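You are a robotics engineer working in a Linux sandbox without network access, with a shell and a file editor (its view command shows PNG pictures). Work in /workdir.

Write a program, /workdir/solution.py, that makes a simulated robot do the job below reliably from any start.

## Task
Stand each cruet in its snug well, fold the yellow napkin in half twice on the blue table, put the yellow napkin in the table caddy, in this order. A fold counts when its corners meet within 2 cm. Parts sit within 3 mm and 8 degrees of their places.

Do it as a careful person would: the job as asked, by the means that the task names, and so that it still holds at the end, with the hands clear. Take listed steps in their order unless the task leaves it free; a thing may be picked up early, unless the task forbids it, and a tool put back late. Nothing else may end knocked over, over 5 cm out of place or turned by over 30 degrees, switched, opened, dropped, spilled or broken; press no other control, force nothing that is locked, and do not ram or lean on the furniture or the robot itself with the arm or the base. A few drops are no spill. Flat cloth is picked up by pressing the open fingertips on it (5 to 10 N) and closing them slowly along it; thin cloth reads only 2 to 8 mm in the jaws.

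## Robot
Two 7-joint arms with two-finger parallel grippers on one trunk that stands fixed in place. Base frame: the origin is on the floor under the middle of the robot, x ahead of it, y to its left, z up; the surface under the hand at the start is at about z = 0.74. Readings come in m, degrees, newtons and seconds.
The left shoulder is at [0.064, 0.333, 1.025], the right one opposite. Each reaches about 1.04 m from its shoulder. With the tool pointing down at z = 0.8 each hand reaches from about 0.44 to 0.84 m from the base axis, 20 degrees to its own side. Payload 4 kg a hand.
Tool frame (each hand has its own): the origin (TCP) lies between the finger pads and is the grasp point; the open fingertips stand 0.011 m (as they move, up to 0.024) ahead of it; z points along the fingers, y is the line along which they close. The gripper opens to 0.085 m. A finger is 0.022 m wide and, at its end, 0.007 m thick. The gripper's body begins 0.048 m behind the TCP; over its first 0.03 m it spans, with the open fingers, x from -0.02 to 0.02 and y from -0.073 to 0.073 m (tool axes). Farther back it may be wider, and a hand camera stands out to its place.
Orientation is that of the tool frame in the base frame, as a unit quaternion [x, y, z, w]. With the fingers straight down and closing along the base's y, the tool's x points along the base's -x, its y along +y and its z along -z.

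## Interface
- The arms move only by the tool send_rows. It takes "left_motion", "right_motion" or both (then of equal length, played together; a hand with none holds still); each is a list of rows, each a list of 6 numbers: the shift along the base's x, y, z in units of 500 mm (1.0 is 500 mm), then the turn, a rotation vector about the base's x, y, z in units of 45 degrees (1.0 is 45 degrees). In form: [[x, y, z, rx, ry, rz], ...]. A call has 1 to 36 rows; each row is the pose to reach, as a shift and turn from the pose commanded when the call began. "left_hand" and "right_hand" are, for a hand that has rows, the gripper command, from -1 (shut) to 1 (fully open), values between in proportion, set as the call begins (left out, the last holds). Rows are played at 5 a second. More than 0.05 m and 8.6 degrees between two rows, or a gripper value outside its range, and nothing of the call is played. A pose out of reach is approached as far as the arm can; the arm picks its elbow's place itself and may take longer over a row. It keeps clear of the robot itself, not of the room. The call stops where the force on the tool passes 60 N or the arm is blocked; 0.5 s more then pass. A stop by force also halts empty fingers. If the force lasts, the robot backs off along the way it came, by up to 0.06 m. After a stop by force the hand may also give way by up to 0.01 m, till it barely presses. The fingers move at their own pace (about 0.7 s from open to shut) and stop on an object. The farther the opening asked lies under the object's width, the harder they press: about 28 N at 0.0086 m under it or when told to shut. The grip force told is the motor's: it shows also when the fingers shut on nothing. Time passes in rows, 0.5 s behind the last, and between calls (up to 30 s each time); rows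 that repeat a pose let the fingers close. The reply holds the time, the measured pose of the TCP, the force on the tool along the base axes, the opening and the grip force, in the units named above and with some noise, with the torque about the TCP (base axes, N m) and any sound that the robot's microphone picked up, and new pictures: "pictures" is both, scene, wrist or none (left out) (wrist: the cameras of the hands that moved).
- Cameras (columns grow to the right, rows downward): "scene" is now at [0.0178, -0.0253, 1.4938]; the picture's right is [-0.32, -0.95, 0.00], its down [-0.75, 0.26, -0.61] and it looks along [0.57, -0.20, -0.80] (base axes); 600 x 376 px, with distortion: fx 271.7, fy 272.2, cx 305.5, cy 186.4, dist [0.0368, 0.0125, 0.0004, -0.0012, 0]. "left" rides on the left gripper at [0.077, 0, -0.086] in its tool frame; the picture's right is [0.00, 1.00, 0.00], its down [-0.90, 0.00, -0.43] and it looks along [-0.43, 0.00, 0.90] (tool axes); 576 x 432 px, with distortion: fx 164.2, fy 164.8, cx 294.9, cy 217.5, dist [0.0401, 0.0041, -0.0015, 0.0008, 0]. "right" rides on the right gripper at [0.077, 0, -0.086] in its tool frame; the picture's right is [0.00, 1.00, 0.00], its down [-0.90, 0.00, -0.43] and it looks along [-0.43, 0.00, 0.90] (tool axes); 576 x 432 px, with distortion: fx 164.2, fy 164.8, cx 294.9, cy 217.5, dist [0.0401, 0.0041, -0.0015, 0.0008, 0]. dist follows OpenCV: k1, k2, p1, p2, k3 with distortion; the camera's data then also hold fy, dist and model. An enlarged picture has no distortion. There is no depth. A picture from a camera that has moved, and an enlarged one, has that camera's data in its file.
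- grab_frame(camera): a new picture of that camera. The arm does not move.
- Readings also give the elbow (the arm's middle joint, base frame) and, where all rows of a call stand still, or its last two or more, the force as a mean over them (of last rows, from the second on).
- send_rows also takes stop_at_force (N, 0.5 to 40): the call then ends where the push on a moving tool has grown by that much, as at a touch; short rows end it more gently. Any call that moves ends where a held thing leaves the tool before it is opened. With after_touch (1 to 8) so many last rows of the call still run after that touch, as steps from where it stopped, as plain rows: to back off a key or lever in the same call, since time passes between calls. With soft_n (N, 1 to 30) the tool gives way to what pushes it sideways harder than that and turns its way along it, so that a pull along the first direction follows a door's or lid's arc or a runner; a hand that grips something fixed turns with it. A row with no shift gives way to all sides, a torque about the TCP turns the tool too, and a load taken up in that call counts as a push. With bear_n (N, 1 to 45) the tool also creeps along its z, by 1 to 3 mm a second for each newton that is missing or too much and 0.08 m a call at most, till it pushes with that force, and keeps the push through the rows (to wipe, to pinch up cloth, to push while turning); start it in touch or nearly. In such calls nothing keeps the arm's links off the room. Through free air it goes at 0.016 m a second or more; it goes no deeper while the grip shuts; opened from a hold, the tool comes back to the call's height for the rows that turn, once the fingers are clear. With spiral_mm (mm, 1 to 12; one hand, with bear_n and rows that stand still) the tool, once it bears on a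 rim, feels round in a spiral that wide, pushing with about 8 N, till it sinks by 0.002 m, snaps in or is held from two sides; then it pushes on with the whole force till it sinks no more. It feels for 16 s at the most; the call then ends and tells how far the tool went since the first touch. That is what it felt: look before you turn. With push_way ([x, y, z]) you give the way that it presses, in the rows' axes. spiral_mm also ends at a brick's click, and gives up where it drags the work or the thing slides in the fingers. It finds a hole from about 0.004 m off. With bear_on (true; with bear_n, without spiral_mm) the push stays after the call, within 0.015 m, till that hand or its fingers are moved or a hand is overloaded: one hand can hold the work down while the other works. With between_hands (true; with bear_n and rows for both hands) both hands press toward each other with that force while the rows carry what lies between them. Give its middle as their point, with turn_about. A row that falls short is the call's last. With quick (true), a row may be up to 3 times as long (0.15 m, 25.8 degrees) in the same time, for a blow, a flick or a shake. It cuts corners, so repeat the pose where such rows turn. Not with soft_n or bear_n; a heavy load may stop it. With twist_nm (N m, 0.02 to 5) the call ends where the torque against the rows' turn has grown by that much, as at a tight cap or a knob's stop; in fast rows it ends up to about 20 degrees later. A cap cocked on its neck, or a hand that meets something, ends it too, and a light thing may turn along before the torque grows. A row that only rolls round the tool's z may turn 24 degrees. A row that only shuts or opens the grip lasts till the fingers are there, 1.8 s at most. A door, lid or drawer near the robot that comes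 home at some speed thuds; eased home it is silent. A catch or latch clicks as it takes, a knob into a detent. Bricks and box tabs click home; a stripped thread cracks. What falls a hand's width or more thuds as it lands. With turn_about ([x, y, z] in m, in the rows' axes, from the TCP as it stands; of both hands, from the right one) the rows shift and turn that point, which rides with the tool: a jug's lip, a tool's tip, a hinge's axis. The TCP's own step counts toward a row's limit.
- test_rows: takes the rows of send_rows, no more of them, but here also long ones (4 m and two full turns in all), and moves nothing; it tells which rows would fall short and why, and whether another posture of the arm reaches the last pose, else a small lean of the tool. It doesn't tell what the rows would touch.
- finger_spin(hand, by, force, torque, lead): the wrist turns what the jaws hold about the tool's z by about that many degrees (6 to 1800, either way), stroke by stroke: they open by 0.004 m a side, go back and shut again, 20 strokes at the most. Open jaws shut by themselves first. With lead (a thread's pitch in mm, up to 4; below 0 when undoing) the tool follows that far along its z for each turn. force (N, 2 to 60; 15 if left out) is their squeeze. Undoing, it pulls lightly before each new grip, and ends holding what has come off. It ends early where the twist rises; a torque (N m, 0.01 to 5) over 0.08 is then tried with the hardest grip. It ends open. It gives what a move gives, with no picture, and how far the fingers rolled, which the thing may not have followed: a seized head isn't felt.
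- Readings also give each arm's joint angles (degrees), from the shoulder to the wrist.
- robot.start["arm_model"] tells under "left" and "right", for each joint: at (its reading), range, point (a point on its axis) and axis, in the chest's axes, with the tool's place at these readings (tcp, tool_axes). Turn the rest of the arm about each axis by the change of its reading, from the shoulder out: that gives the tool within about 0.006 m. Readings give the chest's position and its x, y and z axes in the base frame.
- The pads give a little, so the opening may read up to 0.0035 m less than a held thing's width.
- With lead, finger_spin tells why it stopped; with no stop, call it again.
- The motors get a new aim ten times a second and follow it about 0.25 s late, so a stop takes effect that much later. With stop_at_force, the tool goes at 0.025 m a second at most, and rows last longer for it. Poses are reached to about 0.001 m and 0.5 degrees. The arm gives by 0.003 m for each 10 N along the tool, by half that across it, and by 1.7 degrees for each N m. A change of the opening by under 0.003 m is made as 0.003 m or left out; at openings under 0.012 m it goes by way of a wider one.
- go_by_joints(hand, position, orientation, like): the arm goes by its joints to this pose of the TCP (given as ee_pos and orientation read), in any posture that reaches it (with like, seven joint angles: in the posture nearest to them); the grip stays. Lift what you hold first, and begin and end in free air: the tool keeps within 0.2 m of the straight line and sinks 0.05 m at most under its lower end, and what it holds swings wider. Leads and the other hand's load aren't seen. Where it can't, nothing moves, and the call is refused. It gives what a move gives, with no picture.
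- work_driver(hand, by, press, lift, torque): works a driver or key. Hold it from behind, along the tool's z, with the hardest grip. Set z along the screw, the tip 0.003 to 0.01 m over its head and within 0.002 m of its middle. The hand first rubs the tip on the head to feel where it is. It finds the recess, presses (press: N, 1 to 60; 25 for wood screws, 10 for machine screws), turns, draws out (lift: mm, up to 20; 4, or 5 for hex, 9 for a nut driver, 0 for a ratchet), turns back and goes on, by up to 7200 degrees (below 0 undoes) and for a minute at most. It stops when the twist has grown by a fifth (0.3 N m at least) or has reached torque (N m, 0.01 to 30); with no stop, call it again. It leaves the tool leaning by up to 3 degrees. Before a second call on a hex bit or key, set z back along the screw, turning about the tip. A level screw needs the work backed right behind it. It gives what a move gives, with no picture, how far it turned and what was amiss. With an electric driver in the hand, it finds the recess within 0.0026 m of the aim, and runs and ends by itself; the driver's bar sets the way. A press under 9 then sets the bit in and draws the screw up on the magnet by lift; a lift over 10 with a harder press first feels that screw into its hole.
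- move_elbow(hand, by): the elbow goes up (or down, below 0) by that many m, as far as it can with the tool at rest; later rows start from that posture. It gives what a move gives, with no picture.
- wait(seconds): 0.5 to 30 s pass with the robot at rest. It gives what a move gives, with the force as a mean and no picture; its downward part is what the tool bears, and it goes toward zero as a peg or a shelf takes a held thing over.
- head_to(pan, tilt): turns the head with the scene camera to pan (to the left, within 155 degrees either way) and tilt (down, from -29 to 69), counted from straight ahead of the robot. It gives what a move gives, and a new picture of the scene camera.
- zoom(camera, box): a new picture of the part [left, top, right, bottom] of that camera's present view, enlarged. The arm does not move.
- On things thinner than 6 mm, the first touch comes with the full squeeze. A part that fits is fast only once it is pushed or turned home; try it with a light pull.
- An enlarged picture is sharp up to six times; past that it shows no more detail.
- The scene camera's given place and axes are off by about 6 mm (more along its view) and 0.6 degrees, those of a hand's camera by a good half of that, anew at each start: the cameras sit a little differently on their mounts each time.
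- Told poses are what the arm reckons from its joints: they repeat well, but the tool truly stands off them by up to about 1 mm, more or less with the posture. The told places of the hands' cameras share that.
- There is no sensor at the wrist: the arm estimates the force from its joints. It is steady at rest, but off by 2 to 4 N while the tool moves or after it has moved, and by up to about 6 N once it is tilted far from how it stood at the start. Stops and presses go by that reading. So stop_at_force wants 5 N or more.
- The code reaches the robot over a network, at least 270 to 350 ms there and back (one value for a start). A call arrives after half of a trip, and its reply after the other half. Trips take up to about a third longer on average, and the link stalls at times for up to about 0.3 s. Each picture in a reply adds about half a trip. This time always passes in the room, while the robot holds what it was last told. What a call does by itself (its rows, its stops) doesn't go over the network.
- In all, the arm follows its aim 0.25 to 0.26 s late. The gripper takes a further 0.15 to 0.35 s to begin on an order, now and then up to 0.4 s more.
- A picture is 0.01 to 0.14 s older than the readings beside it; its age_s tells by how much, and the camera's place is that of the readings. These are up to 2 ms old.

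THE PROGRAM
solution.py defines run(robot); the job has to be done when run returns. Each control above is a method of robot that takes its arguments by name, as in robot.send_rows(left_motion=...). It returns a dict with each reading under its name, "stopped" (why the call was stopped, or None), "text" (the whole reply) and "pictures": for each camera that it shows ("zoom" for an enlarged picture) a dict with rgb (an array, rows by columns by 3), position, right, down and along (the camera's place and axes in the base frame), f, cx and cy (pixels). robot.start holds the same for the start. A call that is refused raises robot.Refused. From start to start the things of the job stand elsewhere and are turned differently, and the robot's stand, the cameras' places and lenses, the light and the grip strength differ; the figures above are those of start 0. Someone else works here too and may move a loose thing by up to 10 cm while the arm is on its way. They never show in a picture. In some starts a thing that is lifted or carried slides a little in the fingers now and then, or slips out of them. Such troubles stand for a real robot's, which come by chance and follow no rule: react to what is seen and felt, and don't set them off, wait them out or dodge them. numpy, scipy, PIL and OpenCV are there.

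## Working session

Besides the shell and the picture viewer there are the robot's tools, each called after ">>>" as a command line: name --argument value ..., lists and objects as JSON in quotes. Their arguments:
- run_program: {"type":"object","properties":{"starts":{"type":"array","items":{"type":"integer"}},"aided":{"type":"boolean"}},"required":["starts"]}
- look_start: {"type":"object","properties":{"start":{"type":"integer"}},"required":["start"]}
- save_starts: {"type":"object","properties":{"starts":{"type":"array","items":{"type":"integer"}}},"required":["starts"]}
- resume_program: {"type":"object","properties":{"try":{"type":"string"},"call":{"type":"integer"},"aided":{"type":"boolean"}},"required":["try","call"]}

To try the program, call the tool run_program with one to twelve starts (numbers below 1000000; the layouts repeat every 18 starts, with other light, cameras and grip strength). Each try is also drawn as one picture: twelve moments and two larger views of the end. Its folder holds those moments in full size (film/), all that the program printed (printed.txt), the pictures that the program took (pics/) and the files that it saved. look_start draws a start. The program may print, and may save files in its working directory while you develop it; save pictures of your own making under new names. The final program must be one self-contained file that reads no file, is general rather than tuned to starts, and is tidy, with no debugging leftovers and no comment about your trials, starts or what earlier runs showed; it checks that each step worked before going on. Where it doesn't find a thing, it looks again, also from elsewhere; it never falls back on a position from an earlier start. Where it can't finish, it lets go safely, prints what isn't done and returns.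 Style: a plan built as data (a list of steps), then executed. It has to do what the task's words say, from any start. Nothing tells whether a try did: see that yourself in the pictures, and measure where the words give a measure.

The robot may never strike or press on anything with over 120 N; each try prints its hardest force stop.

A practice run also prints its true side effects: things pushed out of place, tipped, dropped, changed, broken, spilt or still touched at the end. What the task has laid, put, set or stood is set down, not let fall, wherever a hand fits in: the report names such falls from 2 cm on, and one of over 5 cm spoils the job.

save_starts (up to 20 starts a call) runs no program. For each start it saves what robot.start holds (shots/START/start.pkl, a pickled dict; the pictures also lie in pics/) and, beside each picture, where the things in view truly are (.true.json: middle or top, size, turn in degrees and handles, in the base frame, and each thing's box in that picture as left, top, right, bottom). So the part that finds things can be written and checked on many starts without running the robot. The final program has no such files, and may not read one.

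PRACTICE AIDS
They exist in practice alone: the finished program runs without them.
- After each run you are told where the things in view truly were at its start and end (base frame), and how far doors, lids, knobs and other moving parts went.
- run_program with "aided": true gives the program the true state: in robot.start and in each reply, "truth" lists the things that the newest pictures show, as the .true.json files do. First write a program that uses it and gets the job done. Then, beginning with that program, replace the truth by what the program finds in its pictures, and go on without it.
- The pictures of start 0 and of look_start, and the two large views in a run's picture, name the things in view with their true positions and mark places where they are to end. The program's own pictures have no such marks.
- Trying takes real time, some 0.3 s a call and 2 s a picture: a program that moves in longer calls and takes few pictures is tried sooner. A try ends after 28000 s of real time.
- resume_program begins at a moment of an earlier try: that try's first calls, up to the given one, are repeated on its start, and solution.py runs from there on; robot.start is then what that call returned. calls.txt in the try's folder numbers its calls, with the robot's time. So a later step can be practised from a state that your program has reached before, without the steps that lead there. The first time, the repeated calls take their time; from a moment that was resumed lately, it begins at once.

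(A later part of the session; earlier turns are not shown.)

View /workdir/my/m_right0.png

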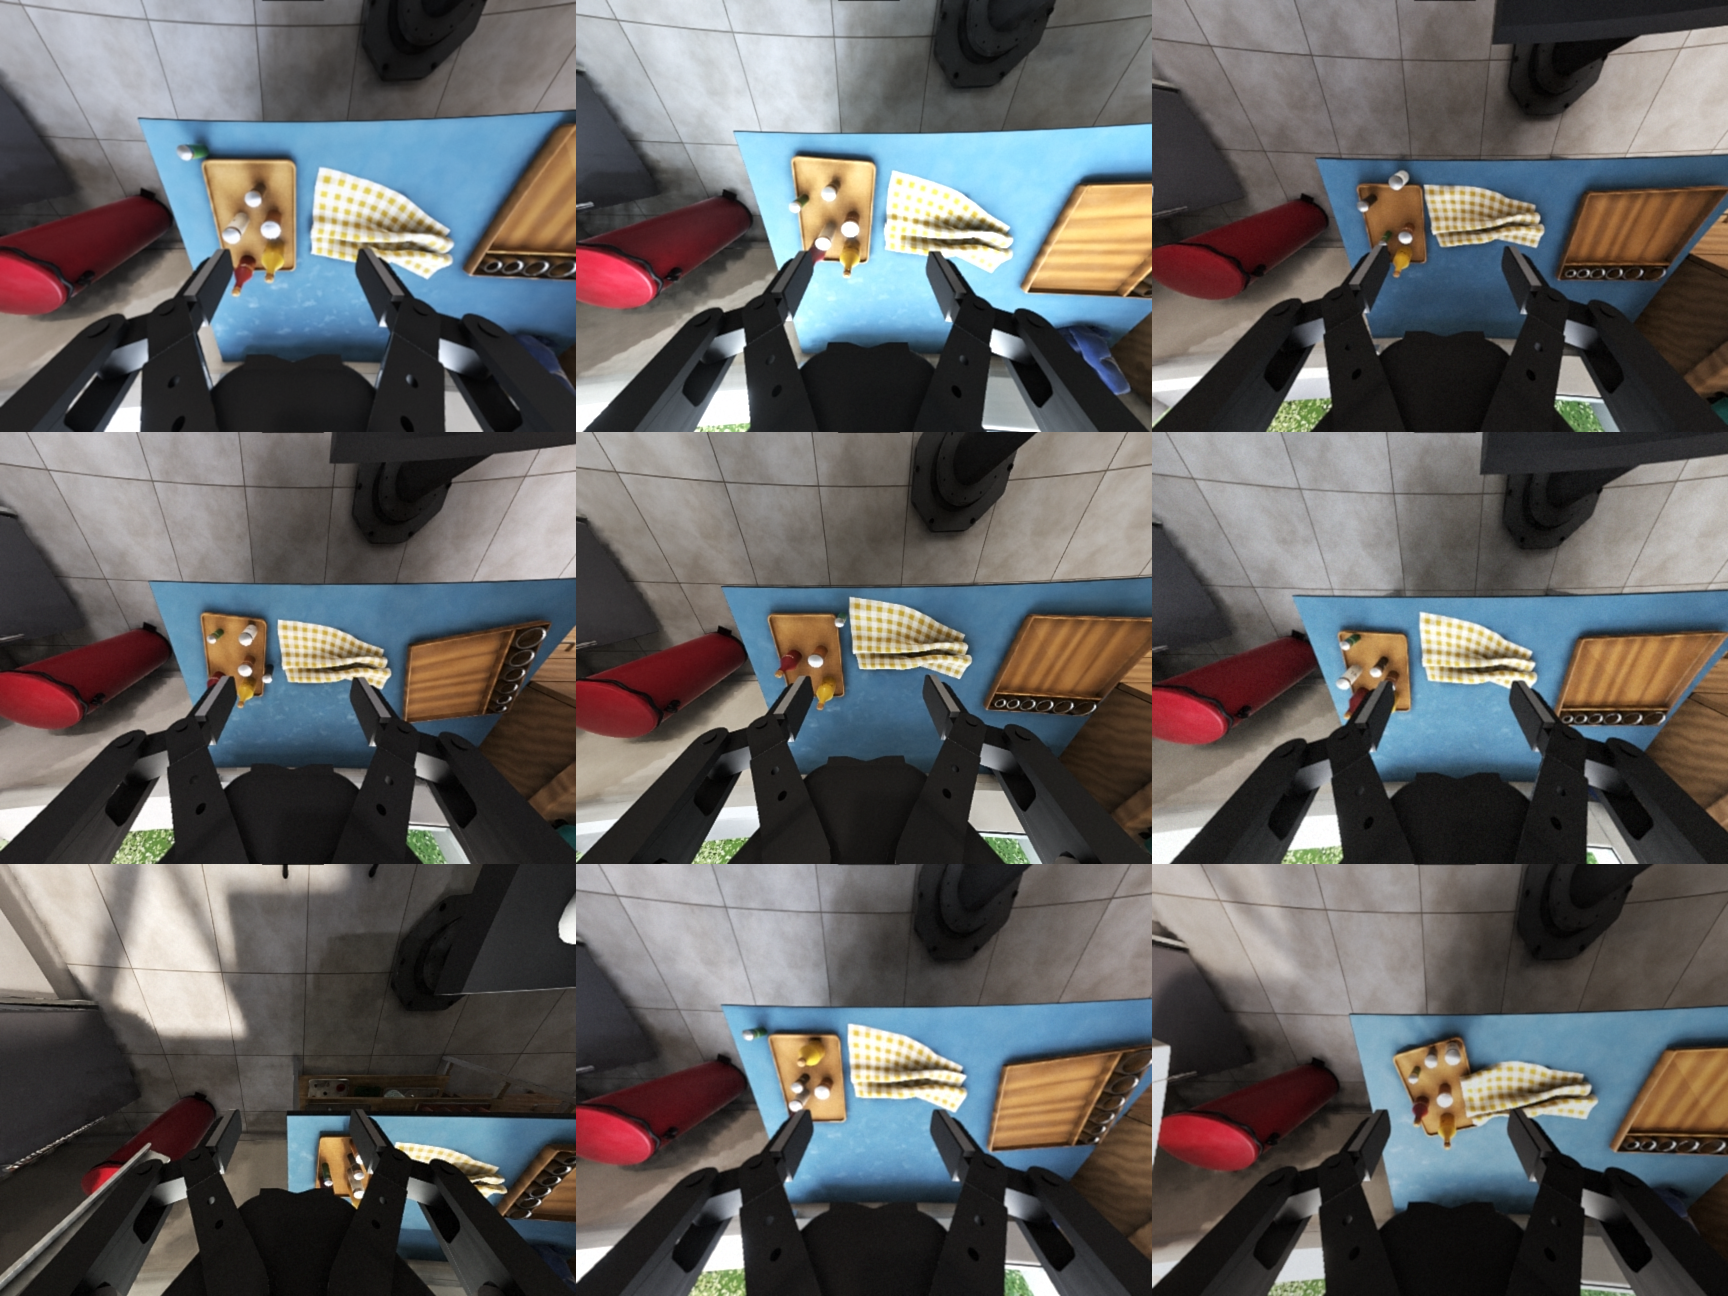

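View /workdir/my/m_scene1.png

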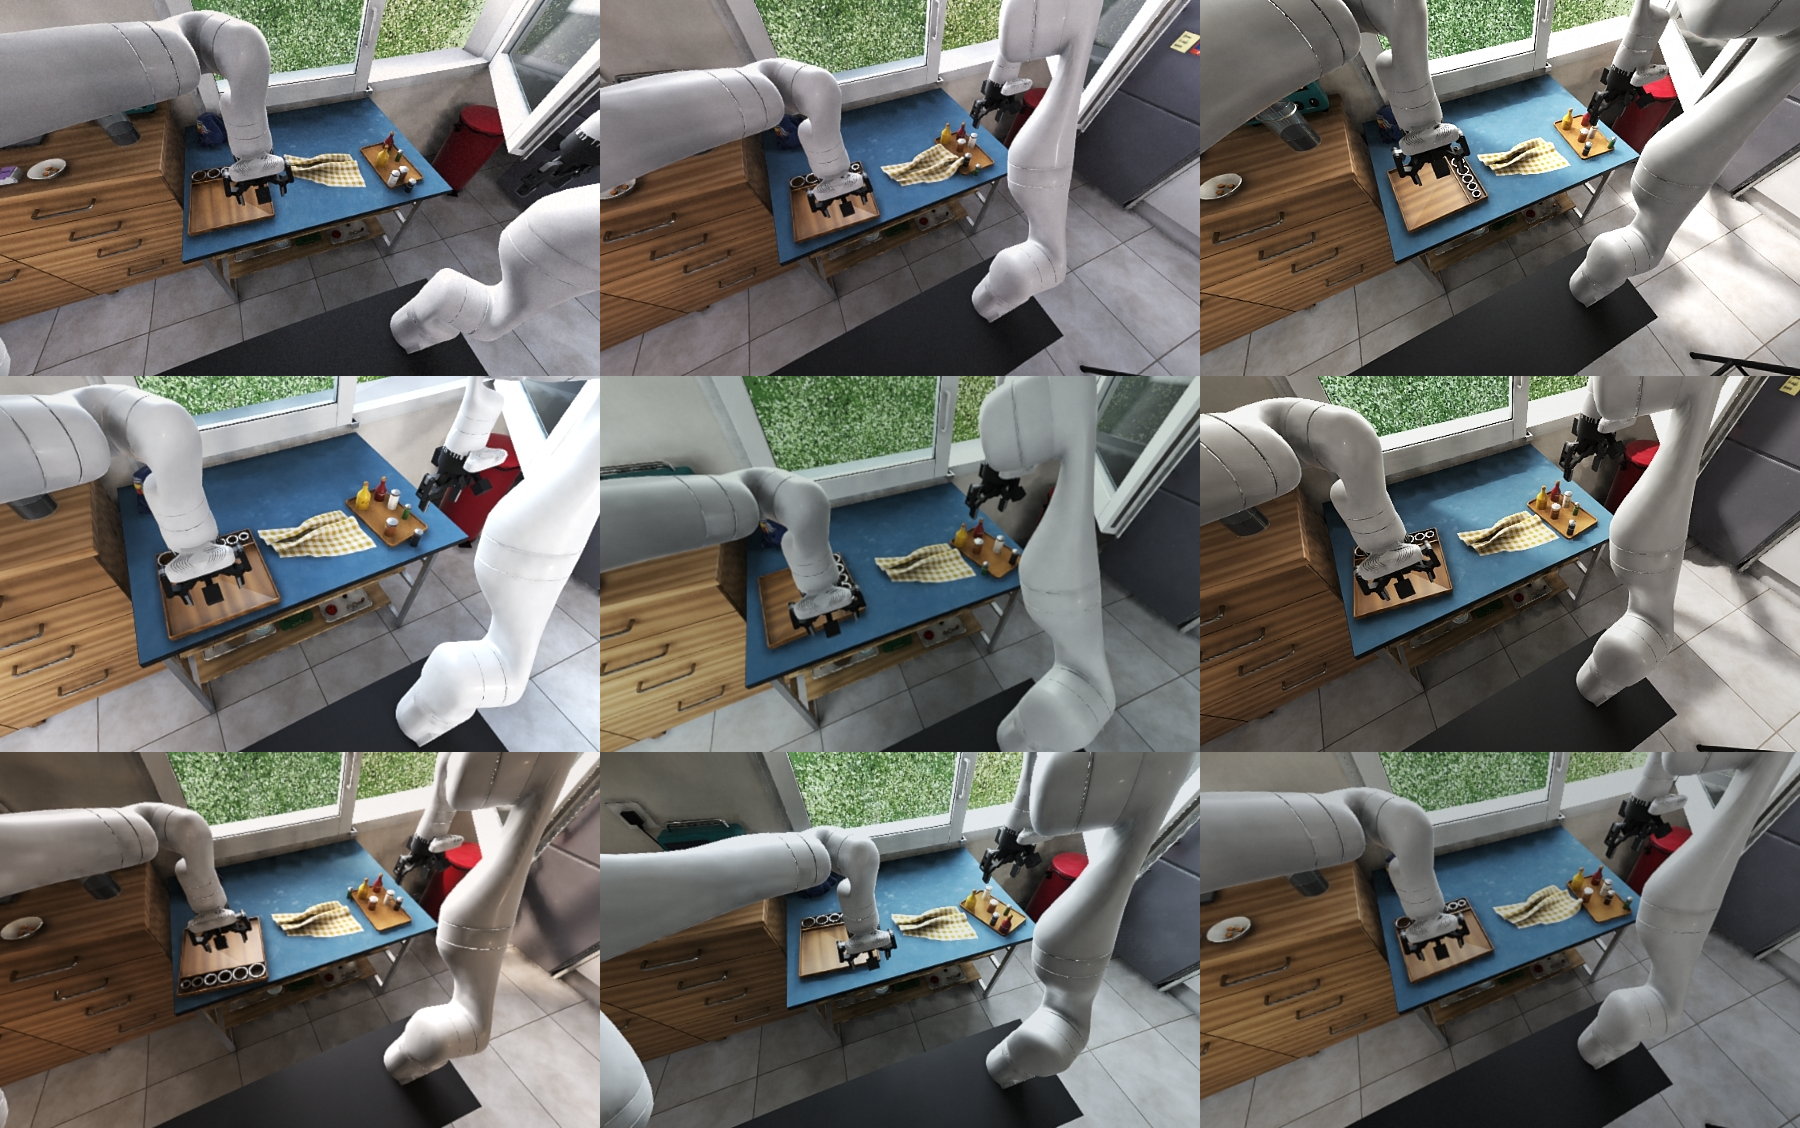

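```bash
cd /workdir; cat > base.py <<'EOF'
import numpy as np, cv2, pickle, json, time
from scipy.spatial.transform import Rotation as Rot, Slerp
np.set_printoptions(precision=4, suppress=True, linewidth=160)

def tool(yaw=0., tilt=0., roll=0.):
    """Tool pointing down, leaning `tilt` outward along heading `yaw`, rolled about its own axis."""
    return Rot.from_euler('z', yaw, degrees=True) * Rot.from_euler('y', 180 - tilt, degrees=True) * Rot.from_euler('z', roll, degrees=True)

class Bot:
    def __init__(s, robot):
        s.r = robot; s.last = robot.start; s.n = 0
    def pose(s, h):
        return np.array(s.last[h + '_ee_pos']), Rot.from_quat(s.last[h + '_orientation'])
    def call(s, name, **k):
        r = getattr(s.r, name)(**k)
        if 'left_ee_pos' in r: s.last = r
        return r
    def save(s, tag, r):
        pickle.dump({k: v for k, v in r.items()}, open(f'{tag}.pkl', 'wb'))
    def path(s, goals, step=0.045, turn=8., grip=None, hold=0, **kw):
        """goals: {hand: [(p, R), ...]} with the same number of waypoints."""
        cur = {h: s.pose(h) for h in goals}
        seq = {h: [] for h in goals}
        for i in range(len(next(iter(goals.values())))):
            n = 1
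            for h in goals:
                p, R = goals[h][i]; R = cur[h][1] if R is None else R
                n = max(n, int(np.ceil(np.linalg.norm(np.array(p) - cur[h][0]) / step)), int(np.ceil(np.degrees((R * cur[h][1].inv()).magnitude()) / turn)))
            for h in goals:
                p, R = goals[h][i]; R = cur[h][1] if R is None else R
                p = np.array(p, float); p0, R0 = cur[h]; rv = (R * R0.inv()).as_rotvec()
                seq[h] += [(p0 + (p - p0) * k / n, Rot.from_rotvec(rv * k / n) * R0) for k in range(1, n + 1)]
                cur[h] = (p, R)
        for h in goals: seq[h] += [seq[h][-1]] * hold
        N = len(next(iter(seq.values())))
        pics = kw.pop('pictures', None)
        for a in range(0, N, 36):
            k = dict(kw)
            for h in goals:
                p0, R0 = s.pose(h)
                k[h + '_motion'] = [list((p - p0) / 0.5) + list((R * R0.inv()).as_rotvec(degrees=True) / 45) for p, R in seq[h][a:a + 36]]
                k[h + '_motion'] = [[float(x) for x in r] for r in k[h + '_motion']]
                if grip and h in grip and a == 0: k[h + '_hand'] = float(np.clip(grip[h] / 0.085 * 2 - 1, -1, 1))
            if pics and a + 36 >= N: k['pictures'] = pics
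            r = s.call('send_rows', **k)
            if r['stopped']: print('stopped:', r['stopped']); break
        return r
    def go(s, h, p, R=None, grip=None, **kw):
        return s.path({h: [(p, R)]}, grip=None if grip is None else {h: grip}, **kw)
    def show(s, h, tag=''):
        l = s.last
        print(tag, 't', l['time'], h, l[h + '_ee_pos'], 'F', l[h + '_contact_force'], 'gap', l[h + '_finger_gap'], l[h + '_grip_force'], 'q', l[h + '_joint angles'])
EOF
cat > e1.py <<'EOF'
def run(robot):
    b = Bot(robot)
    t0=time.time()
    print(robot.start.get('truth'))
    r = b.go('left', [0.40, 0.42, 1.10], tool(0)); print(r['text'])
    r = b.call('head_to', pan=-20, tilt=48); print(r['text']); b.save('scene', r)
    for i, box in enumerate([[150,100,310,260],[260,90,400,210],[350,80,460,180]]):
        r = b.call('zoom', camera='scene', box=box); b.save(f'sz{i}', r)
    print(r['text'], {k:(v.shape if k=='rgb' else v) for k,v in r['pictures']['zoom'].items()})
    r = b.call('go_by_joints', hand='right', position=[0.55,-0.55,1.02], orientation=list(tool(-20,15,180).as_quat())); print(r['text'])
    r = b.call('grab_frame', camera='right'); b.save('r0', r)
    r = b.call('zoom', camera='right', box=[188,141,388,291]); b.save('r0z', r)
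    print(r['text'], {k:(v.shape if k=='rgb' else v) for k,v in r['pictures']['zoom'].items()})
    r = b.go('right', [0.6,-0.33,0.95], tool(0,25,180), pictures='both'); b.save('r1', r); print(r['text'])
    r = b.call('zoom', camera='right', box=[138,60,438,285]); b.save('r1z', r)
    r = b.go('right', [0.70,0.0,0.88], tool(28,25,180), pictures='both'); b.save('r2', r); print(r['text'])
    r = b.call('zoom', camera='right', box=[138,60,438,285]); b.save('r2z', r)
    r = b.call('zoom', camera='scene', box=[150,50,350,200]); b.save('s2z', r)
    print(time.time()-t0)
EOF
cat base.py e1.py > solution.py
```

```text
(no output)
```

>>> run_program --starts '[0]' --aided true

```text
start 0: the program ran to its end; ended at 24 s after 13 calls; force stops 0; side effects: none; picture: runs/003_start0/film.png
truly, at the start (base frame, m): table caddy middle [0.61, 0.027, 0.753], turned -91.0 degrees; oil cruet middle [0.687, -0.572, 0.798], turned 10.0 degrees; vinegar cruet middle [0.732, -0.641, 0.793], turned -144.0 degrees; mustard cruet middle [0.613, -0.571, 0.776], turned 31.0 degrees; salt cruet middle [0.618, -0.639, 0.782], turned -41.0 degrees; pepper cruet middle [0.552, -0.595, 0.779], turned -15.0 degrees; herb cruet middle [0.484, -0.691, 0.77], turned -21.0 degrees; yellow napkin middle [0.66, -0.336, 0.749], its own corners [[0.79, -0.19, 0.741], [0.648, -0.19, 0.741], [0.512, -0.48, 0.741], [0.683, -0.476, 0.741]], 48% lying open; blue table top [0.813, -0.26, 0.74], turned -90.0 degrees; table caddy top [0.577, 0.028, 0.747], turned -91.0 degrees; cork tray middle [0.628, -0.61, 0.747], turned -90.0 degrees
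truly, at the end (base frame, m): table caddy middle [0.61, 0.027, 0.753], turned -91.0 degrees; oil cruet middle [0.687, -0.572, 0.798], turned 10.0 degrees; vinegar cruet middle [0.732, -0.641, 0.793], turned -144.0 degrees; mustard cruet middle [0.613, -0.571, 0.776], turned 31.0 degrees; salt cruet middle [0.618, -0.639, 0.782], turned -41.0 degrees; pepper cruet middle [0.552, -0.595, 0.779], turned -15.0 degrees; herb cruet middle [0.484, -0.691, 0.77], turned -21.0 degrees; yellow napkin middle [0.66, -0.336, 0.749], its own corners [[0.79, -0.19, 0.741], [0.648, -0.19, 0.741], [0.512, -0.48, 0.741], [0.683, -0.476, 0.741]], 48% lying open; blue table top [0.813, -0.26, 0.74], turned -90.0 degrees; table caddy top [0.577, 0.028, 0.747], turned -91.0 degrees; blue t-shirt middle [1.069, 0.116, 0.773], its own corners (two of the hem, then the upper outer ends) [[1.004, 0.114, 0.741], [1.058, 0.11, 0.741], [1.105, 0.018, 0.741], [1.016, 0.189, 0.741]], the middle of its top edge [1.136, 0.105, 0.742], 18% lying open
: 0.0
left_joint angles: [-72.6, 18.0, -76.7, 89.4, 17.5, 86.5, 175.5]
left_elbow: [0.087, 0.451, 1.4269]
right_ee_pos: [0.5502, -0.55, 1.0203]
right_orientation: [0.977, -0.171, 0.129, 0.022]
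right_contact_force: [0.3, -1.1, -0.8]
right_moment: [0.2, -0.01, -0.27]
right_finger_gap: 0.0852
right_grip_force: 0.0
right_joint angles: [-49.9, 26.8, -38.5, 84.7, 20.0, 59.6, -11.3]
right_elbow: [0.1749, -0.4771, 1.4019]
chest position: [0.0001, -0.0, 1.0248]
chest axes: [[1.0, 0.0, 0.0], [0.0, 1.0, 0.0], [0.0, 0.0, 1.0]]
head pan, tilt: [-20.0, 48.0]
2.92 times; it has an f, cx and cy of its own {'position': array([ 0.5986, -0.5687,  1.1229]), 'right': array([-0.3408, -0.9401, -0.0009]), 'down': array([-0.9244,  0.3349,  0.1824]), 'along': array([-0.1712,  0.0631, -0.9832]), 'f': 480.2, 'cx': 307.6, 'cy': 221.3, 'age_s': 0.028, 'rgb': (435, 576, 3)}
time: 18.5
left_ee_pos: [0.3996, 0.42, 1.1003]
left_orientation: [0.0, 1.0, 0.0, 0.0]
left_contact_force: [0.4, -0.3, -0.9]
left_moment: [-0.06, 0.14, -0.08]
left_finger_gap: 0.0852
left_grip_force: 0.1
left_joint angles: [-72.6, 18.0, -76.7, 89.4, 17.5, 86.5, 175.5]
left_elbow: [0.087, 0.451, 1.4269]
right_ee_pos: [0.5993, -0.3297, 0.9496]
right_orientation: [0.977, 0.0, 0.215, 0.002]
right_contact_force: [1.4, 1.4, -0.5]
right_moment: [-0.23, 0.02, -0.11]
right_finger_gap: 0.0852
right_grip_force: 0.1
right_joint angles: [-26.8, 26.7, -37.8, 103.4, 33.8, 33.9, -29.3]
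right_elbow: [0.2231, -0.4198, 1.402]
right joints allow a turn about the tool's z of: [230.0, -230.0]
chest position: [0.0001, -0.0, 1.0248]
chest axes: [[1.0, 0.0, 0.0], [0.0, 1.0, 0.0], [0.0, 0.0, 1.0]]
head pan, tilt: [-20.0, 48.0]
time: 22.6
left_ee_pos: [0.3996, 0.4201, 1.1003]
left_orientation: [0.0, 1.0, 0.0, 0.0]
left_contact_force: [-0.3, -0.2, -0.1]
left_moment: [0.07, 0.11, 0.1]
left_finger_gap: 0.0852
left_grip_force: 0.0
left_joint angles: [-72.6, 18.0, -76.7, 89.4, 17.5, 86.5, 175.5]
left_elbow: [0.087, 0.451, 1.4269]
right_ee_pos: [0.7013, -0.0003, 0.8816]
right_orientation: [0.948, 0.233, 0.211, -0.055]
right_contact_force: [-1.8, 1.4, -2.1]
right_moment: [-0.04, -0.4, -0.01]
right_finger_gap: 0.0852
right_grip_force: 0.0
right_joint angles: [9.3, 53.6, -38.0, 69.0, 43.9, 44.4, -26.6]
right_elbow: [0.3929, -0.2823, 1.278]
right joints allow a turn about the tool's z of: [210.0, -210.0]
chest position: [0.0001, -0.0, 1.0248]
chest axes: [[1.0, 0.0, 0.0], [0.0, 1.0, 0.0], [0.0, 0.0, 1.0]]
head pan, tilt: [-20.0, 48.0]
23.424088954925537
```

```bash
cd /workdir; ls runs/003_start0 runs/003_start0/pics; head -c 3000 runs/003_start0/printed.txt; cat runs/003_start0/calls.txt | cut -c1-200; python3 -c "
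import pickle,cv2,numpy as np
d='runs/003_start0/'
def im(n,c): 
    a=pickle.load(open(d+n+'.pkl','rb'))['pictures'][c]['rgb']; return cv2.resize(a,(576,432))
ims=[im('r0','right'),im('r0z','zoom'),im('r1','right'),im('r1z','zoom'),im('r2','right'),im('r2z','zoom'),im('sz0','zoom'),im('sz1','zoom'),im('sz2','zoom')]
m=np.vstack([np.hstack(ims[3*i:3*i+3]) for i in range(3)])
cv2.imwrite('my/a.png',m[...,::-1])
"
```

```text
runs/003_start0:
calls.txt
film
film.png
pics
printed.txt
r0.pkl
r0z.pkl
r1.pkl
r1z.pkl
r2.pkl
r2z.pkl
s2z.pkl
scene.pkl
solution.py
sz0.pkl
sz1.pkl
sz2.pkl

runs/003_start0/pics:
000_left.json
000_left.png
000_right.json
000_right.png
000_scene.json
000_scene.png
002_scene.json
002_scene.png
003_zoom.json
003_zoom.png
004_zoom.json
004_zoom.png
005_zoom.json
005_zoom.png
008_right.json
008_right.png
009_zoom.json
009_zoom.png
010_right.json
010_right.png
010_scene.json
010_scene.png
011_zoom.json
011_zoom.png
012_right.json
012_right.png
012_scene.json
012_scene.png
013_zoom.json
013_zoom.png
014_zoom.json
014_zoom.png
[{'name': 'table caddy', 'centre': [0.61, 0.027, 0.753], 'size': [0.3, 0.3, 0.027], 'yaw': -91.0, 'tilt': 0, 'foot_top_z': [0.74, 0.767]}, {'name': 'oil cruet', 'centre': [0.687, -0.572, 0.798], 'size': [0.046, 0.046, 0.105], 'yaw': 10.0, 'tilt': 0, 'foot_top_z': [0.746, 0.851]}, {'name': 'vinegar cruet', 'centre': [0.732, -0.641, 0.793], 'size': [0.041, 0.041, 0.095], 'yaw': -144.0, 'tilt': 0, 'foot_top_z': [0.746, 0.841]}, {'name': 'mustard cruet', 'centre': [0.613, -0.571, 0.776], 'size': [0.036, 0.036, 0.06], 'yaw': 31.0, 'tilt': 0, 'foot_top_z': [0.746, 0.806]}, {'name': 'salt cruet', 'centre': [0.618, -0.639, 0.782], 'size': [0.031, 0.031, 0.072], 'yaw': -41.0, 'tilt': 0, 'foot_top_z': [0.746, 0.818]}, {'name': 'pepper cruet', 'centre':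 [0.552, -0.595, 0.779], 'size': [0.026, 0.026, 0.066], 'yaw': -15.0, 'tilt': 0, 'foot_top_z': [0.746, 0.812]}, {'name': 'herb cruet', 'centre': [0.484, -0.691, 0.77], 'size': [0.021, 0.021, 0.06], 'yaw': -21.0, 'tilt': 0, 'foot_top_z': [0.74, 0.8]}, {'name': 'yellow napkin', 'centre': [0.66, -0.336, 0.749], 'corners': [[0.712, -0.489, 0.741], [0.79, -0.19, 0.741], [0.648, -0.19, 0.741], [0.512, -0.48, 0.741]], 'top_z': 0.781, 'own_corners': [[0.79, -0.19, 0.741], [0.648, -0.19, 0.741], [0.512, -0.48, 0.741], [0.683, -0.476, 0.741]], 'lies_open': 0.48}, {'name': 'blue table', 'top': [0.813, -0.26, 0.74], 'size': [1.03, 0.73], 'yaw': -90.0}, {'name': 'table caddy', 'top': [0.577, 0.028, 0.747], 'size': [0.286, 0.22], 'yaw': -91.0}, {'name': 'cork tray', 'centre': [0.628, -0.61, 0.747], 'size': [0.17, 0.26, 0.014], 'yaw': -90.0, 'tilt': 0, 'foot_top_z': [0.74, 0.754]}]
time: 4.6
left_ee_pos: [0.3997, 0.42, 1.1003]
left_orientation: [0.001, 1.0, -0.003, 0.001]
left_contact_force: [0.1, 0.4, 0.0]
left_moment: [0.0, 0.09, -0.1]
left_finger_gap: 0.0852
left_grip_force: 0.0
left_joint angles: [-72.9, 18.1, -77.0, 89.4, 17.4, 86.5, 175.6]
left_elbow: [0.087, 0.4528, 1.4269]
right_ee_pos: [0.5368, -0.5272, 0.9837]
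right_orientation: [0.0, 1.0, 0.0, 0.0]
right_contact_force: [-0.5, -0.2, -1.6]
right_moment: [0.18, -0.27, -0.2]
right_finger_gap: 0.0852
right_grip_force: 0.0
right_joint angles: [-2.1, 33.3, 35.6, 77.3, -19.2, 75.4, -142.0]
right_elbow: [0.2943, -0.3448, 1.374]
left joints allow a turn about the tool's z of: [40.0, -360.0]
chest position: [0.0001, -0.0001, 1.0248]
chest axes: [[1.0, 0.0001, 0.0], [-0.0001, 1.0, 0.0001], [0.0, -0.0001, 1.0]]
head pan, tilt: [-18.9, 52.7]
time: 6.0
left_ee_pos: [0.3997, 0.4201, 1.1003]
left_orientation: [0.0, 1.0, 0.0, 0.0]
left_contact_force: [-0.1, 0.5, 0.1]
left_moment: [-0.01, 0.17, -0.04]
left_finger_gap: 0.0852
left_grip_force: 0.0
left_joint angles: [-72.6, 18.0, -76.7, 89.4, 17.5, 86.5, 175.5]
left_elbow: [0.087, 0.451, 1.4269]
right_ee_pos: [0.5368, -0.5271, 0.9839]
right_orientation: [0.0, 1.0, -0.001, 0.0]
right_contact_force: [-0.2, -0.1, -1.5]
right_moment: [0.17, -0.31, -0.19]
right_finger_gap: 0.0852
right_grip_force: 0.0
right_joint angles: [-2.1, 33.3, 35.61 4.6 s send_rows
2 6.0 s head_to
3 6.5 s zoom
4 7.0 s zoom
5 7.5 s zoom
6 15.2 s go_by_joints
7 15.6 s grab_frame
8 16.2 s zoom
9 18.5 s send_rows
10 19.1 s zoom
11 22.6 s send_rows
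12 23.3 s zoom
13 23.8 s zoom
```

View /workdir/my/a.png

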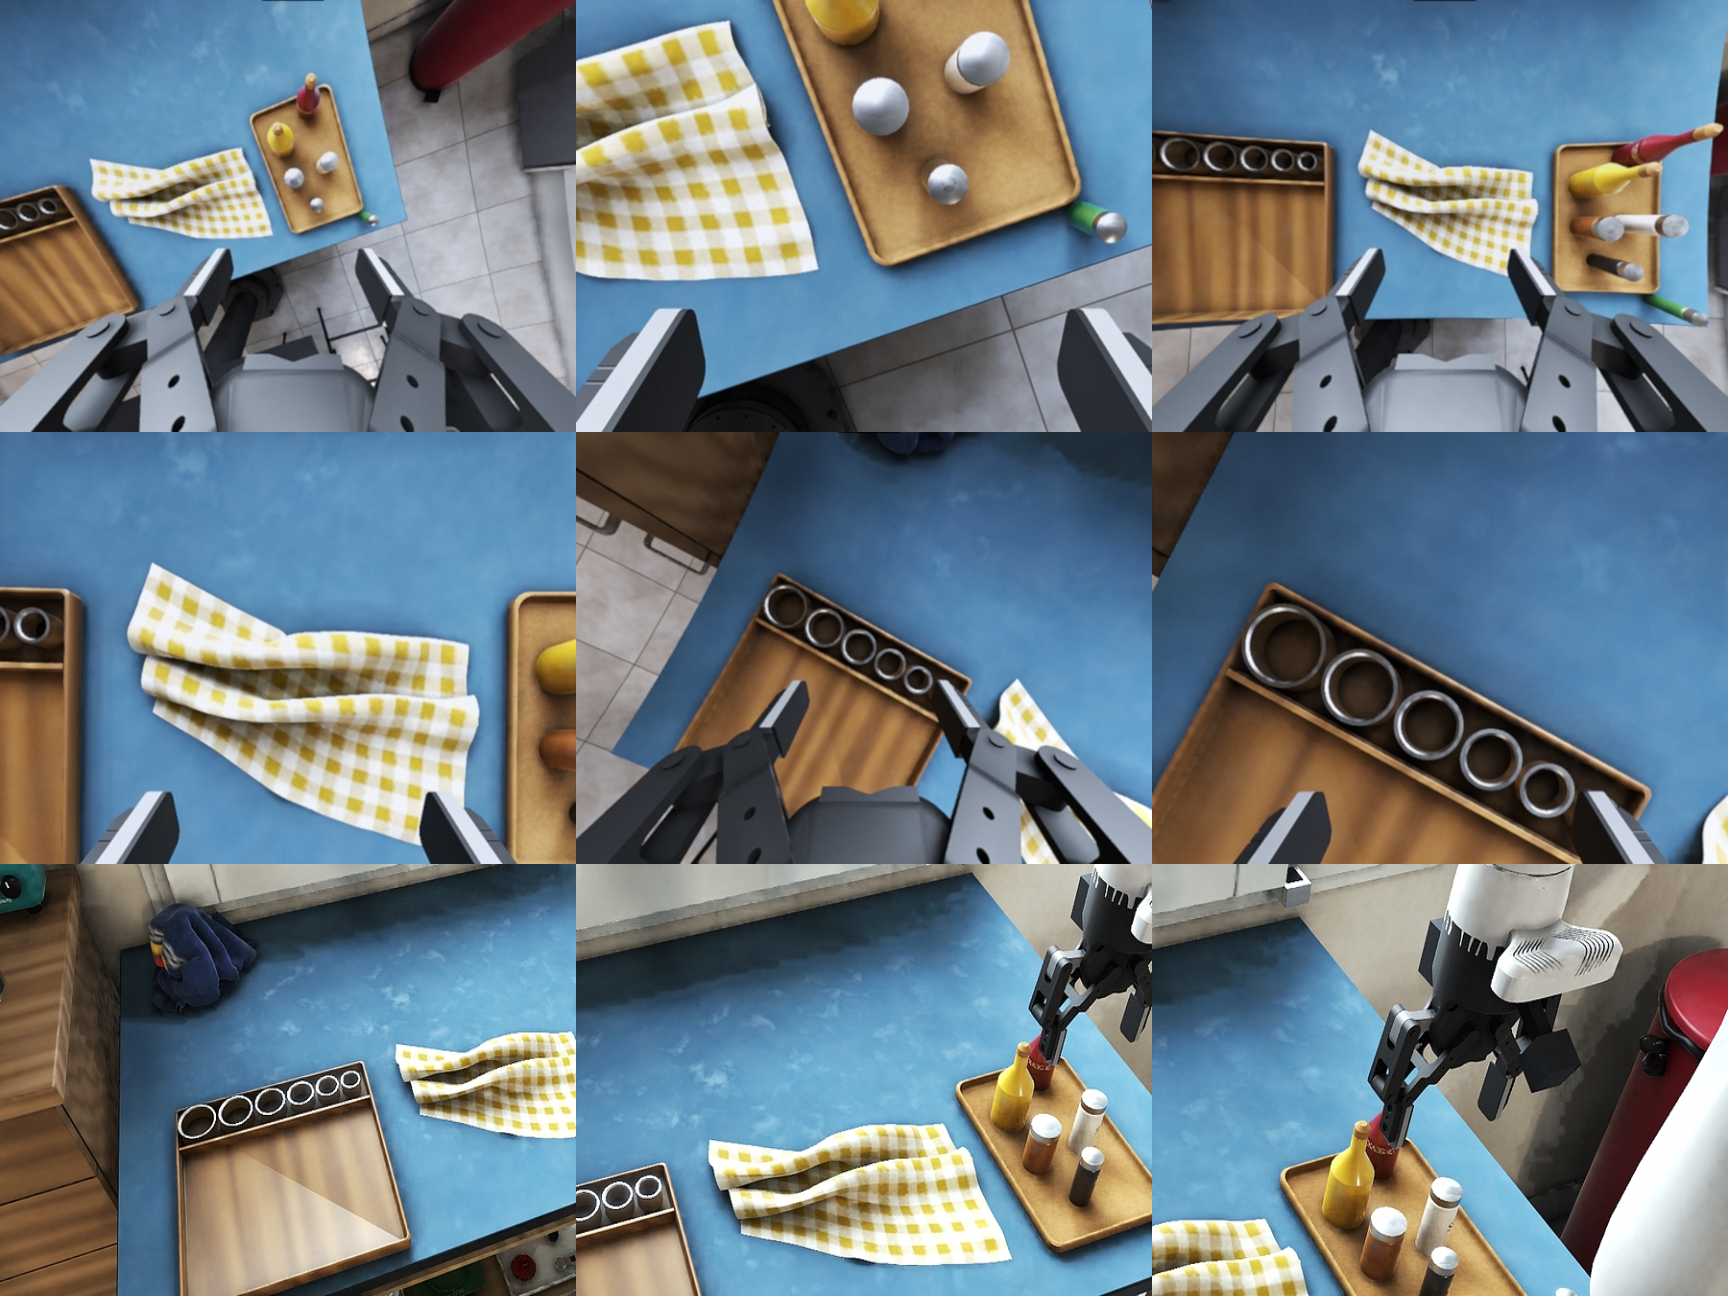

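View /workdir/runs/003_start0/film.png

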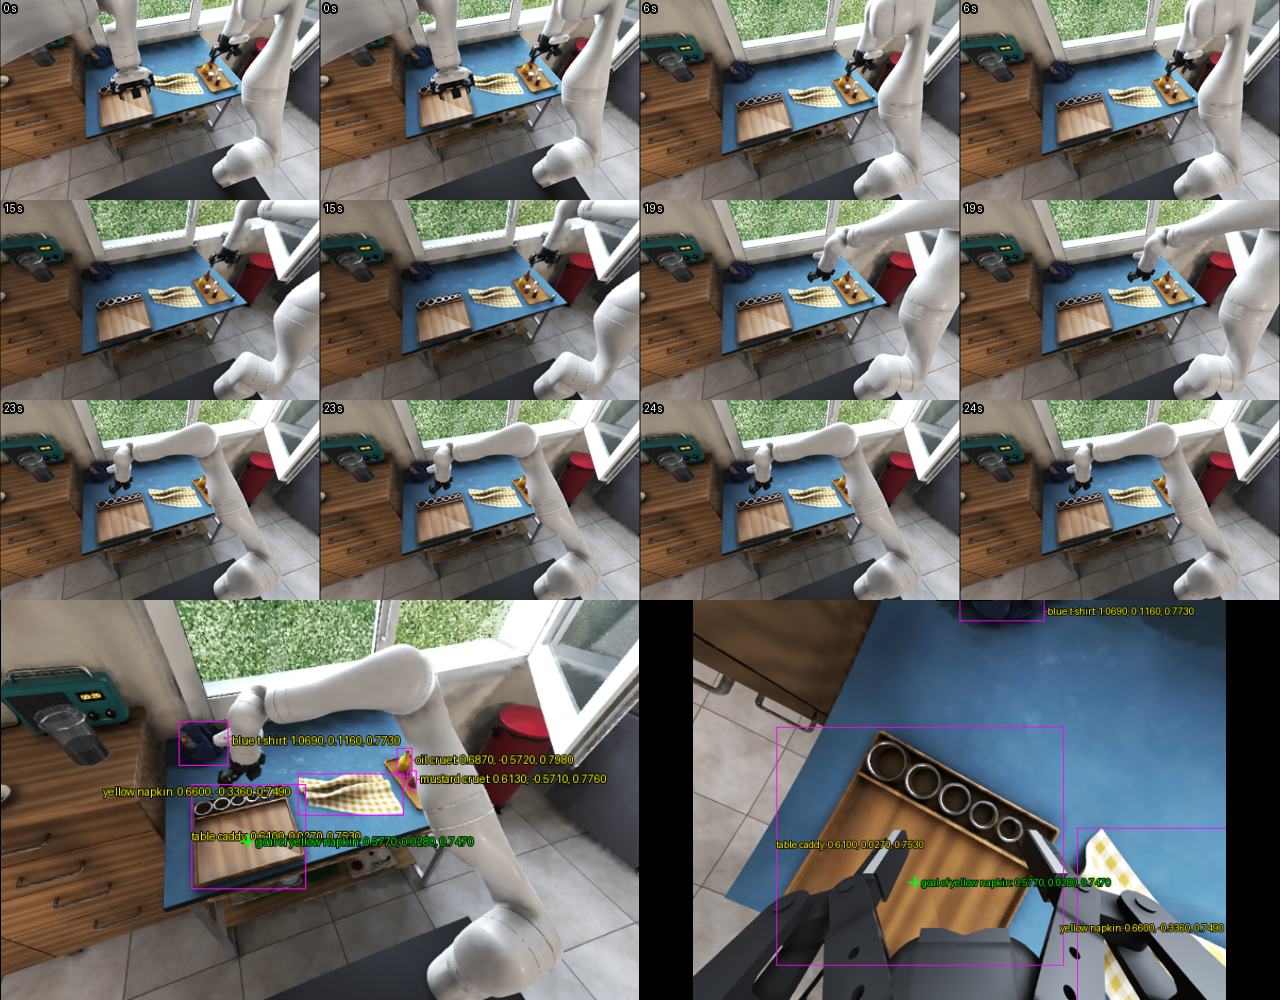

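```bash
cd /workdir; ls -l --time-style=full-iso runs/003_start0/film.png runs/003_start0/solution.py; cat >> base.py <<'EOF'

def nap(r):
    for t in r.get('truth', []):
        if t['name'] == 'yellow napkin': return t
def zoom_at(b, cam, P, half, tag=None):
    c = b.cams[cam]; d = np.array(P) - c['position']
    u = c['cx'] + c['f'] * (d @ c['right']) / (d @ c['along']); v = c['cy'] + c['f'] * (d @ c['down']) / (d @ c['along'])
    h, w = c['rgb'].shape[:2]; hv = half * h / w
    u = np.clip(u, half, w - half); v = np.clip(v, hv, h - hv)
    r = b.call('zoom', camera=cam, box=[int(u - half), int(v - hv), int(u + half), int(v + hv)])
    if tag: b.save(tag, r)
    return r
EOF
cat > e2.py <<'EOF'
def run(robot):
    b = Bot(robot)
    n = nap(robot.start); c = np.array(n['own_corners'])
    b.cams = dict(robot.start['pictures'])
    b.go('left', [0.40, 0.0, 1.05], tool(0))
    r = b.call('go_by_joints', hand='right', position=[0.52,-0.45,0.95], orientation=list(tool(0,10,180).as_quat())); b.show('right')
    r = b.call('go_by_joints', hand='left', position=[0.55,-0.1,0.95], orientation=list(tool(-30,25,180).as_quat())); b.show('left')
    e = c[1]-c[2]; e[2]=0; e/=np.linalg.norm(e); nrm=np.array([e[1],-e[0],0])
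    yaw = np.degrees(np.arctan2(nrm[1],nrm[0])); print('yaw',yaw)
    # fingers close along the near edge
    PR = c[2] + e*0.025 + nrm*0.012; PL = c[1] - e*0.025 + nrm*0.012
    RR = tool(yaw,0,180); RL = tool(yaw,28,180)
    def tcp(P,R,h): 
        z=R.apply([0,0,1]); x=R.apply([1,0,0])
        q = np.array([P[0],P[1],0.74+h]) - z*0.0215; q[2]+=0.011*abs(x[2]); return q
    b.path({'right':[(tcp(PR,RR,0.06),RR),(tcp(PR,RR,0.008),RR)],'left':[(tcp(PL,RL,0.06),RL),(tcp(PL,RL,0.008),RL)]},grip={'left':0.04,'right':0.04},hold=2,pictures='wrist')
    b.show('left'); b.show('right'); b.save('a',b.last)
    for h in ['right','left']:
        r=robot.send_rows(**{h+'_motion':[[0]*6]*6},bear_n=7); b.last=r; b.show(h,'bear'); print(r['text'][-300:])
        for g in [0.03,0.02,0.012,0.0]:
            r=robot.send_rows(**{h+'_motion':[[0]*6]*3, h+'_hand':g/0.085*2-1},bear_n=7); b.last=r; b.show(h,'close')
    r=b.path({h:[(b.pose(h)[0]+[0,0,0.04],None)] for h in ['left','right']},step=0.015,pictures='wrist'); b.save('b',r); b.show('left'); b.show('right'); print(nap(r))
    zoom_at(b,'scene',n['centre'],70,'c')
    r=b.path({h:[(b.pose(h)[0]+[0,0,0.25],None)] for h in ['left','right']},step=0.025,pictures='wrist'); b.save('d',r); b.show('left'); b.show('right'); print(nap(r))
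    zoom_at(b,'scene',np.array(n['centre'])+[0,0,0.1],110,'e')
EOF
cat base.py e2.py > solution.py; cat > mont.py <<'EOF'
import sys,glob,cv2,numpy as np,os
# usage: mont.py run_dir first last [cols]
d=sys.argv[1]; a=int(sys.argv[2]) if len(sys.argv)>2 else 1; z=int(sys.argv[3]) if len(sys.argv)>3 else 10**6
cols=int(sys.argv[4]) if len(sys.argv)>4 else 3
if d=='last': d=sorted(glob.glob('runs/*'),key=os.path.getmtime)[-1]
elif not os.path.isdir(d): d=sorted(glob.glob(f'runs/{d}*'))[-1]
fs=[f for f in sorted(glob.glob(d+'/pics/*.png')) if a<=int(os.path.basename(f).split('_')[0])<=z]
if len(sys.argv)>5: fs=[f for f in fs if any(k in f for k in sys.argv[5].split(','))]
W=min(576,1728//cols); H=W*3//4
ims=[]
for f in fs:
    im=cv2.imread(f); s=min(W/im.shape[1],H/im.shape[0]); im=cv2.resize(im,None,fx=s,fy=s,interpolation=cv2.INTER_AREA)
    o=np.zeros((H,W,3),np.uint8); o[:im.shape[0],:im.shape[1]]=im[:H,:W]
    cv2.putText(o,os.path.basename(f)[:-4],(4,16),0,0.55,(0,0,255),2); ims.append(o)
while len(ims)%cols: ims.append(np.zeros((H,W,3),np.uint8))
cv2.imwrite('my/a.png',np.vstack([np.hstack(ims[i:i+cols]) for i in range(0,len(ims),cols)]))
print(d,len(fs))
EOF
```

```text
-rw-r--r-- 1 agent agent 1264511 1970-01-01 00:00:00.000000000 +0000 runs/003_start0/film.png
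-rw-r--r-- 1 agent agent    4229 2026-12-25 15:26:51.511423615 +0000 runs/003_start0/solution.py
```

>>> run_program --starts '[0]' --aided true

```text
start 0: the program ran to its end; ended at 45 s after 18 calls; force stops 0; side effects: yellow napkin is still touched; picture: runs/004_start0/film.png
truly, at the start (base frame, m): table caddy middle [0.61, 0.027, 0.753], turned -91.0 degrees; oil cruet middle [0.687, -0.572, 0.798], turned 10.0 degrees; vinegar cruet middle [0.732, -0.641, 0.793], turned -144.0 degrees; mustard cruet middle [0.613, -0.571, 0.776], turned 31.0 degrees; salt cruet middle [0.618, -0.639, 0.782], turned -41.0 degrees; pepper cruet middle [0.552, -0.595, 0.779], turned -15.0 degrees; herb cruet middle [0.484, -0.691, 0.77], turned -21.0 degrees; yellow napkin middle [0.66, -0.336, 0.749], its own corners [[0.79, -0.19, 0.741], [0.648, -0.19, 0.741], [0.512, -0.48, 0.741], [0.683, -0.476, 0.741]], 48% lying open; blue table top [0.813, -0.26, 0.74], turned -90.0 degrees; table caddy top [0.577, 0.028, 0.747], turned -91.0 degrees; cork tray middle [0.628, -0.61, 0.747], turned -90.0 degrees
truly, at the end (base frame, m): table caddy middle [0.61, 0.027, 0.753], turned -91.0 degrees; oil cruet middle [0.687, -0.572, 0.798], turned 10.0 degrees; vinegar cruet middle [0.732, -0.641, 0.793], turned -144.0 degrees; mustard cruet middle [0.613, -0.571, 0.776], turned 31.0 degrees; salt cruet middle [0.618, -0.639, 0.782], turned -41.0 degrees; pepper cruet middle [0.552, -0.595, 0.779], turned -15.0 degrees; herb cruet middle [0.484, -0.691, 0.77], turned -21.0 degrees; yellow napkin middle [0.68, -0.244, 0.898], its own corners [[0.694, -0.171, 0.928], [0.636, -0.21, 1.007], [0.649, -0.184, 0.743], [0.735, -0.275, 0.741]],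 12% lying open; blue table top [0.813, -0.26, 0.74], turned -90.0 degrees; table caddy top [0.577, 0.028, 0.747], turned -91.0 degrees; cork tray middle [0.628, -0.61, 0.747], turned -90.0 degrees
t [0.5356, -0.4625, 0.7654] F [0.1, -1.9, 6.7] gap 0.0192 1.1 q [-36.5, 50.9, -34.4, 96.0, 38.3, 45.0, -40.6]
close t 26.4 right [0.5355, -0.4623, 0.7655] F [1.6, -1.7, 7.3] gap 0.012 2.3 q [-36.5, 51.0, -34.4, 95.7, 38.0, 45.3, -40.4]
close t 28.2 right [0.535, -0.4615, 0.7656] F [1.6, -0.8, 8.2] gap 0.0084 26.5 q [-36.2, 50.7, -34.0, 96.3, 38.3, 44.6, -41.0]
bear t 30.3 left [0.6458, -0.2168, 0.766] F [-1.5, 0.1, 6.5] gap 0.0404 1.0 q [63.0, 72.5, 47.1, 52.3, -47.9, 42.8, 0.0]
s: [-36.2, 50.7, -34.0, 96.3, 38.3, 44.6, -41.0]
right_elbow: [0.3171, -0.526, 1.2941]
left joints allow a turn about the tool's z of: [220.0, -180.0]
chest position: [-0.0002, 0.0002, 1.0248]
chest axes: [[1.0, 0.0, 0.0003], [0.0, 1.0, -0.0002], [-0.0003, 0.0002, 1.0]]
head pan, tilt: [-18.9, 52.7]
close t 32.6 left [0.6474, -0.218, 0.7668] F [-0.7, 1.2, 7.6] gap 0.028 0.7 q [63.0, 72.5, 47.2, 52.2, -47.8, 42.5, 0.0]
close t 34.6 left [0.6467, -0.2183, 0.7673] F [1.2, -0.5, 7.0] gap 0.0184 0.9 q [63.2, 72.6, 47.4, 52.2, -47.7, 42.5, -0.7]
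close t 36.4 left [0.6467, -0.2185, 0.7674] F [0.1, -0.4, 7.5] gap 0.0128 3.5 q [63.2, 72.4, 47.1, 52.5, -47.9, 42.2, -0.3]
close t 39.2 left [0.6467, -0.2183, 0.7673] F [0.2, -0.4, 7.8] gap 0.0024 28.4 q [63.0, 72.5, 47.1, 52.1, -47.6, 42.7, -0.4]
stopped: stopped in row 3 (right hand): the held thing left the tool; the commanded pose is now the measured one
 t 40.5 left [0.6455, -0.2156, 0.7854] F [-0.1, -0.9, 0.1] gap 0.002 28.1 q [63.0, 71.0, 47.6, 51.6, -46.3, 45.1, -1.1]
 t 40.5 right [0.5334, -0.4623, 0.7875] F [0.4, 1.1, 0.7] gap 0.0 0.0 q [-37.0, 48.6, -35.3, 95.7, 36.3, 47.5, -39.4]
{'name': 'yellow napkin', 'centre': [0.662, -0.335, 0.753], 'corners': [[0.712, -0.491, 0.741], [0.782, -0.182, 0.741], [0.634, -0.211, 0.77], [0.511, -0.46, 0.741]], 'top_z': 0.785, 'own_corners': [[0.782, -0.182, 0.741], [0.636, -0.21, 0.757], [0.511, -0.46, 0.741], [0.683, -0.478, 0.741]], 'lies_open': 0.45}
 t 44.5 left [0.6465, -0.2147, 1.0347] F [0.6, -0.7, -0.6] gap 0.002 27.7 q [54.9, 60.3, 52.3, 21.4, -39.5, 78.7, -12.3]
 t 44.5 right [0.5329, -0.4622, 1.0376] F [1.1, -0.6, -0.5] gap 0.0 0.0 q [-41.5, 32.1, -45.8, 74.1, 22.8, 82.6, -27.6]
{'name': 'yellow napkin', 'centre': [0.681, -0.241, 0.898], 'corners': [[0.634, -0.307, 0.755], [0.773, -0.234, 0.928], [0.702, -0.164, 0.931], [0.623, -0.203, 0.883]], 'top_z': 1.032, 'own_corners': [[0.702, -0.164, 0.931], [0.636, -0.21, 1.006], [0.648, -0.179, 0.744], [0.735, -0.272, 0.741]], 'lies_open': 0.13}
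```

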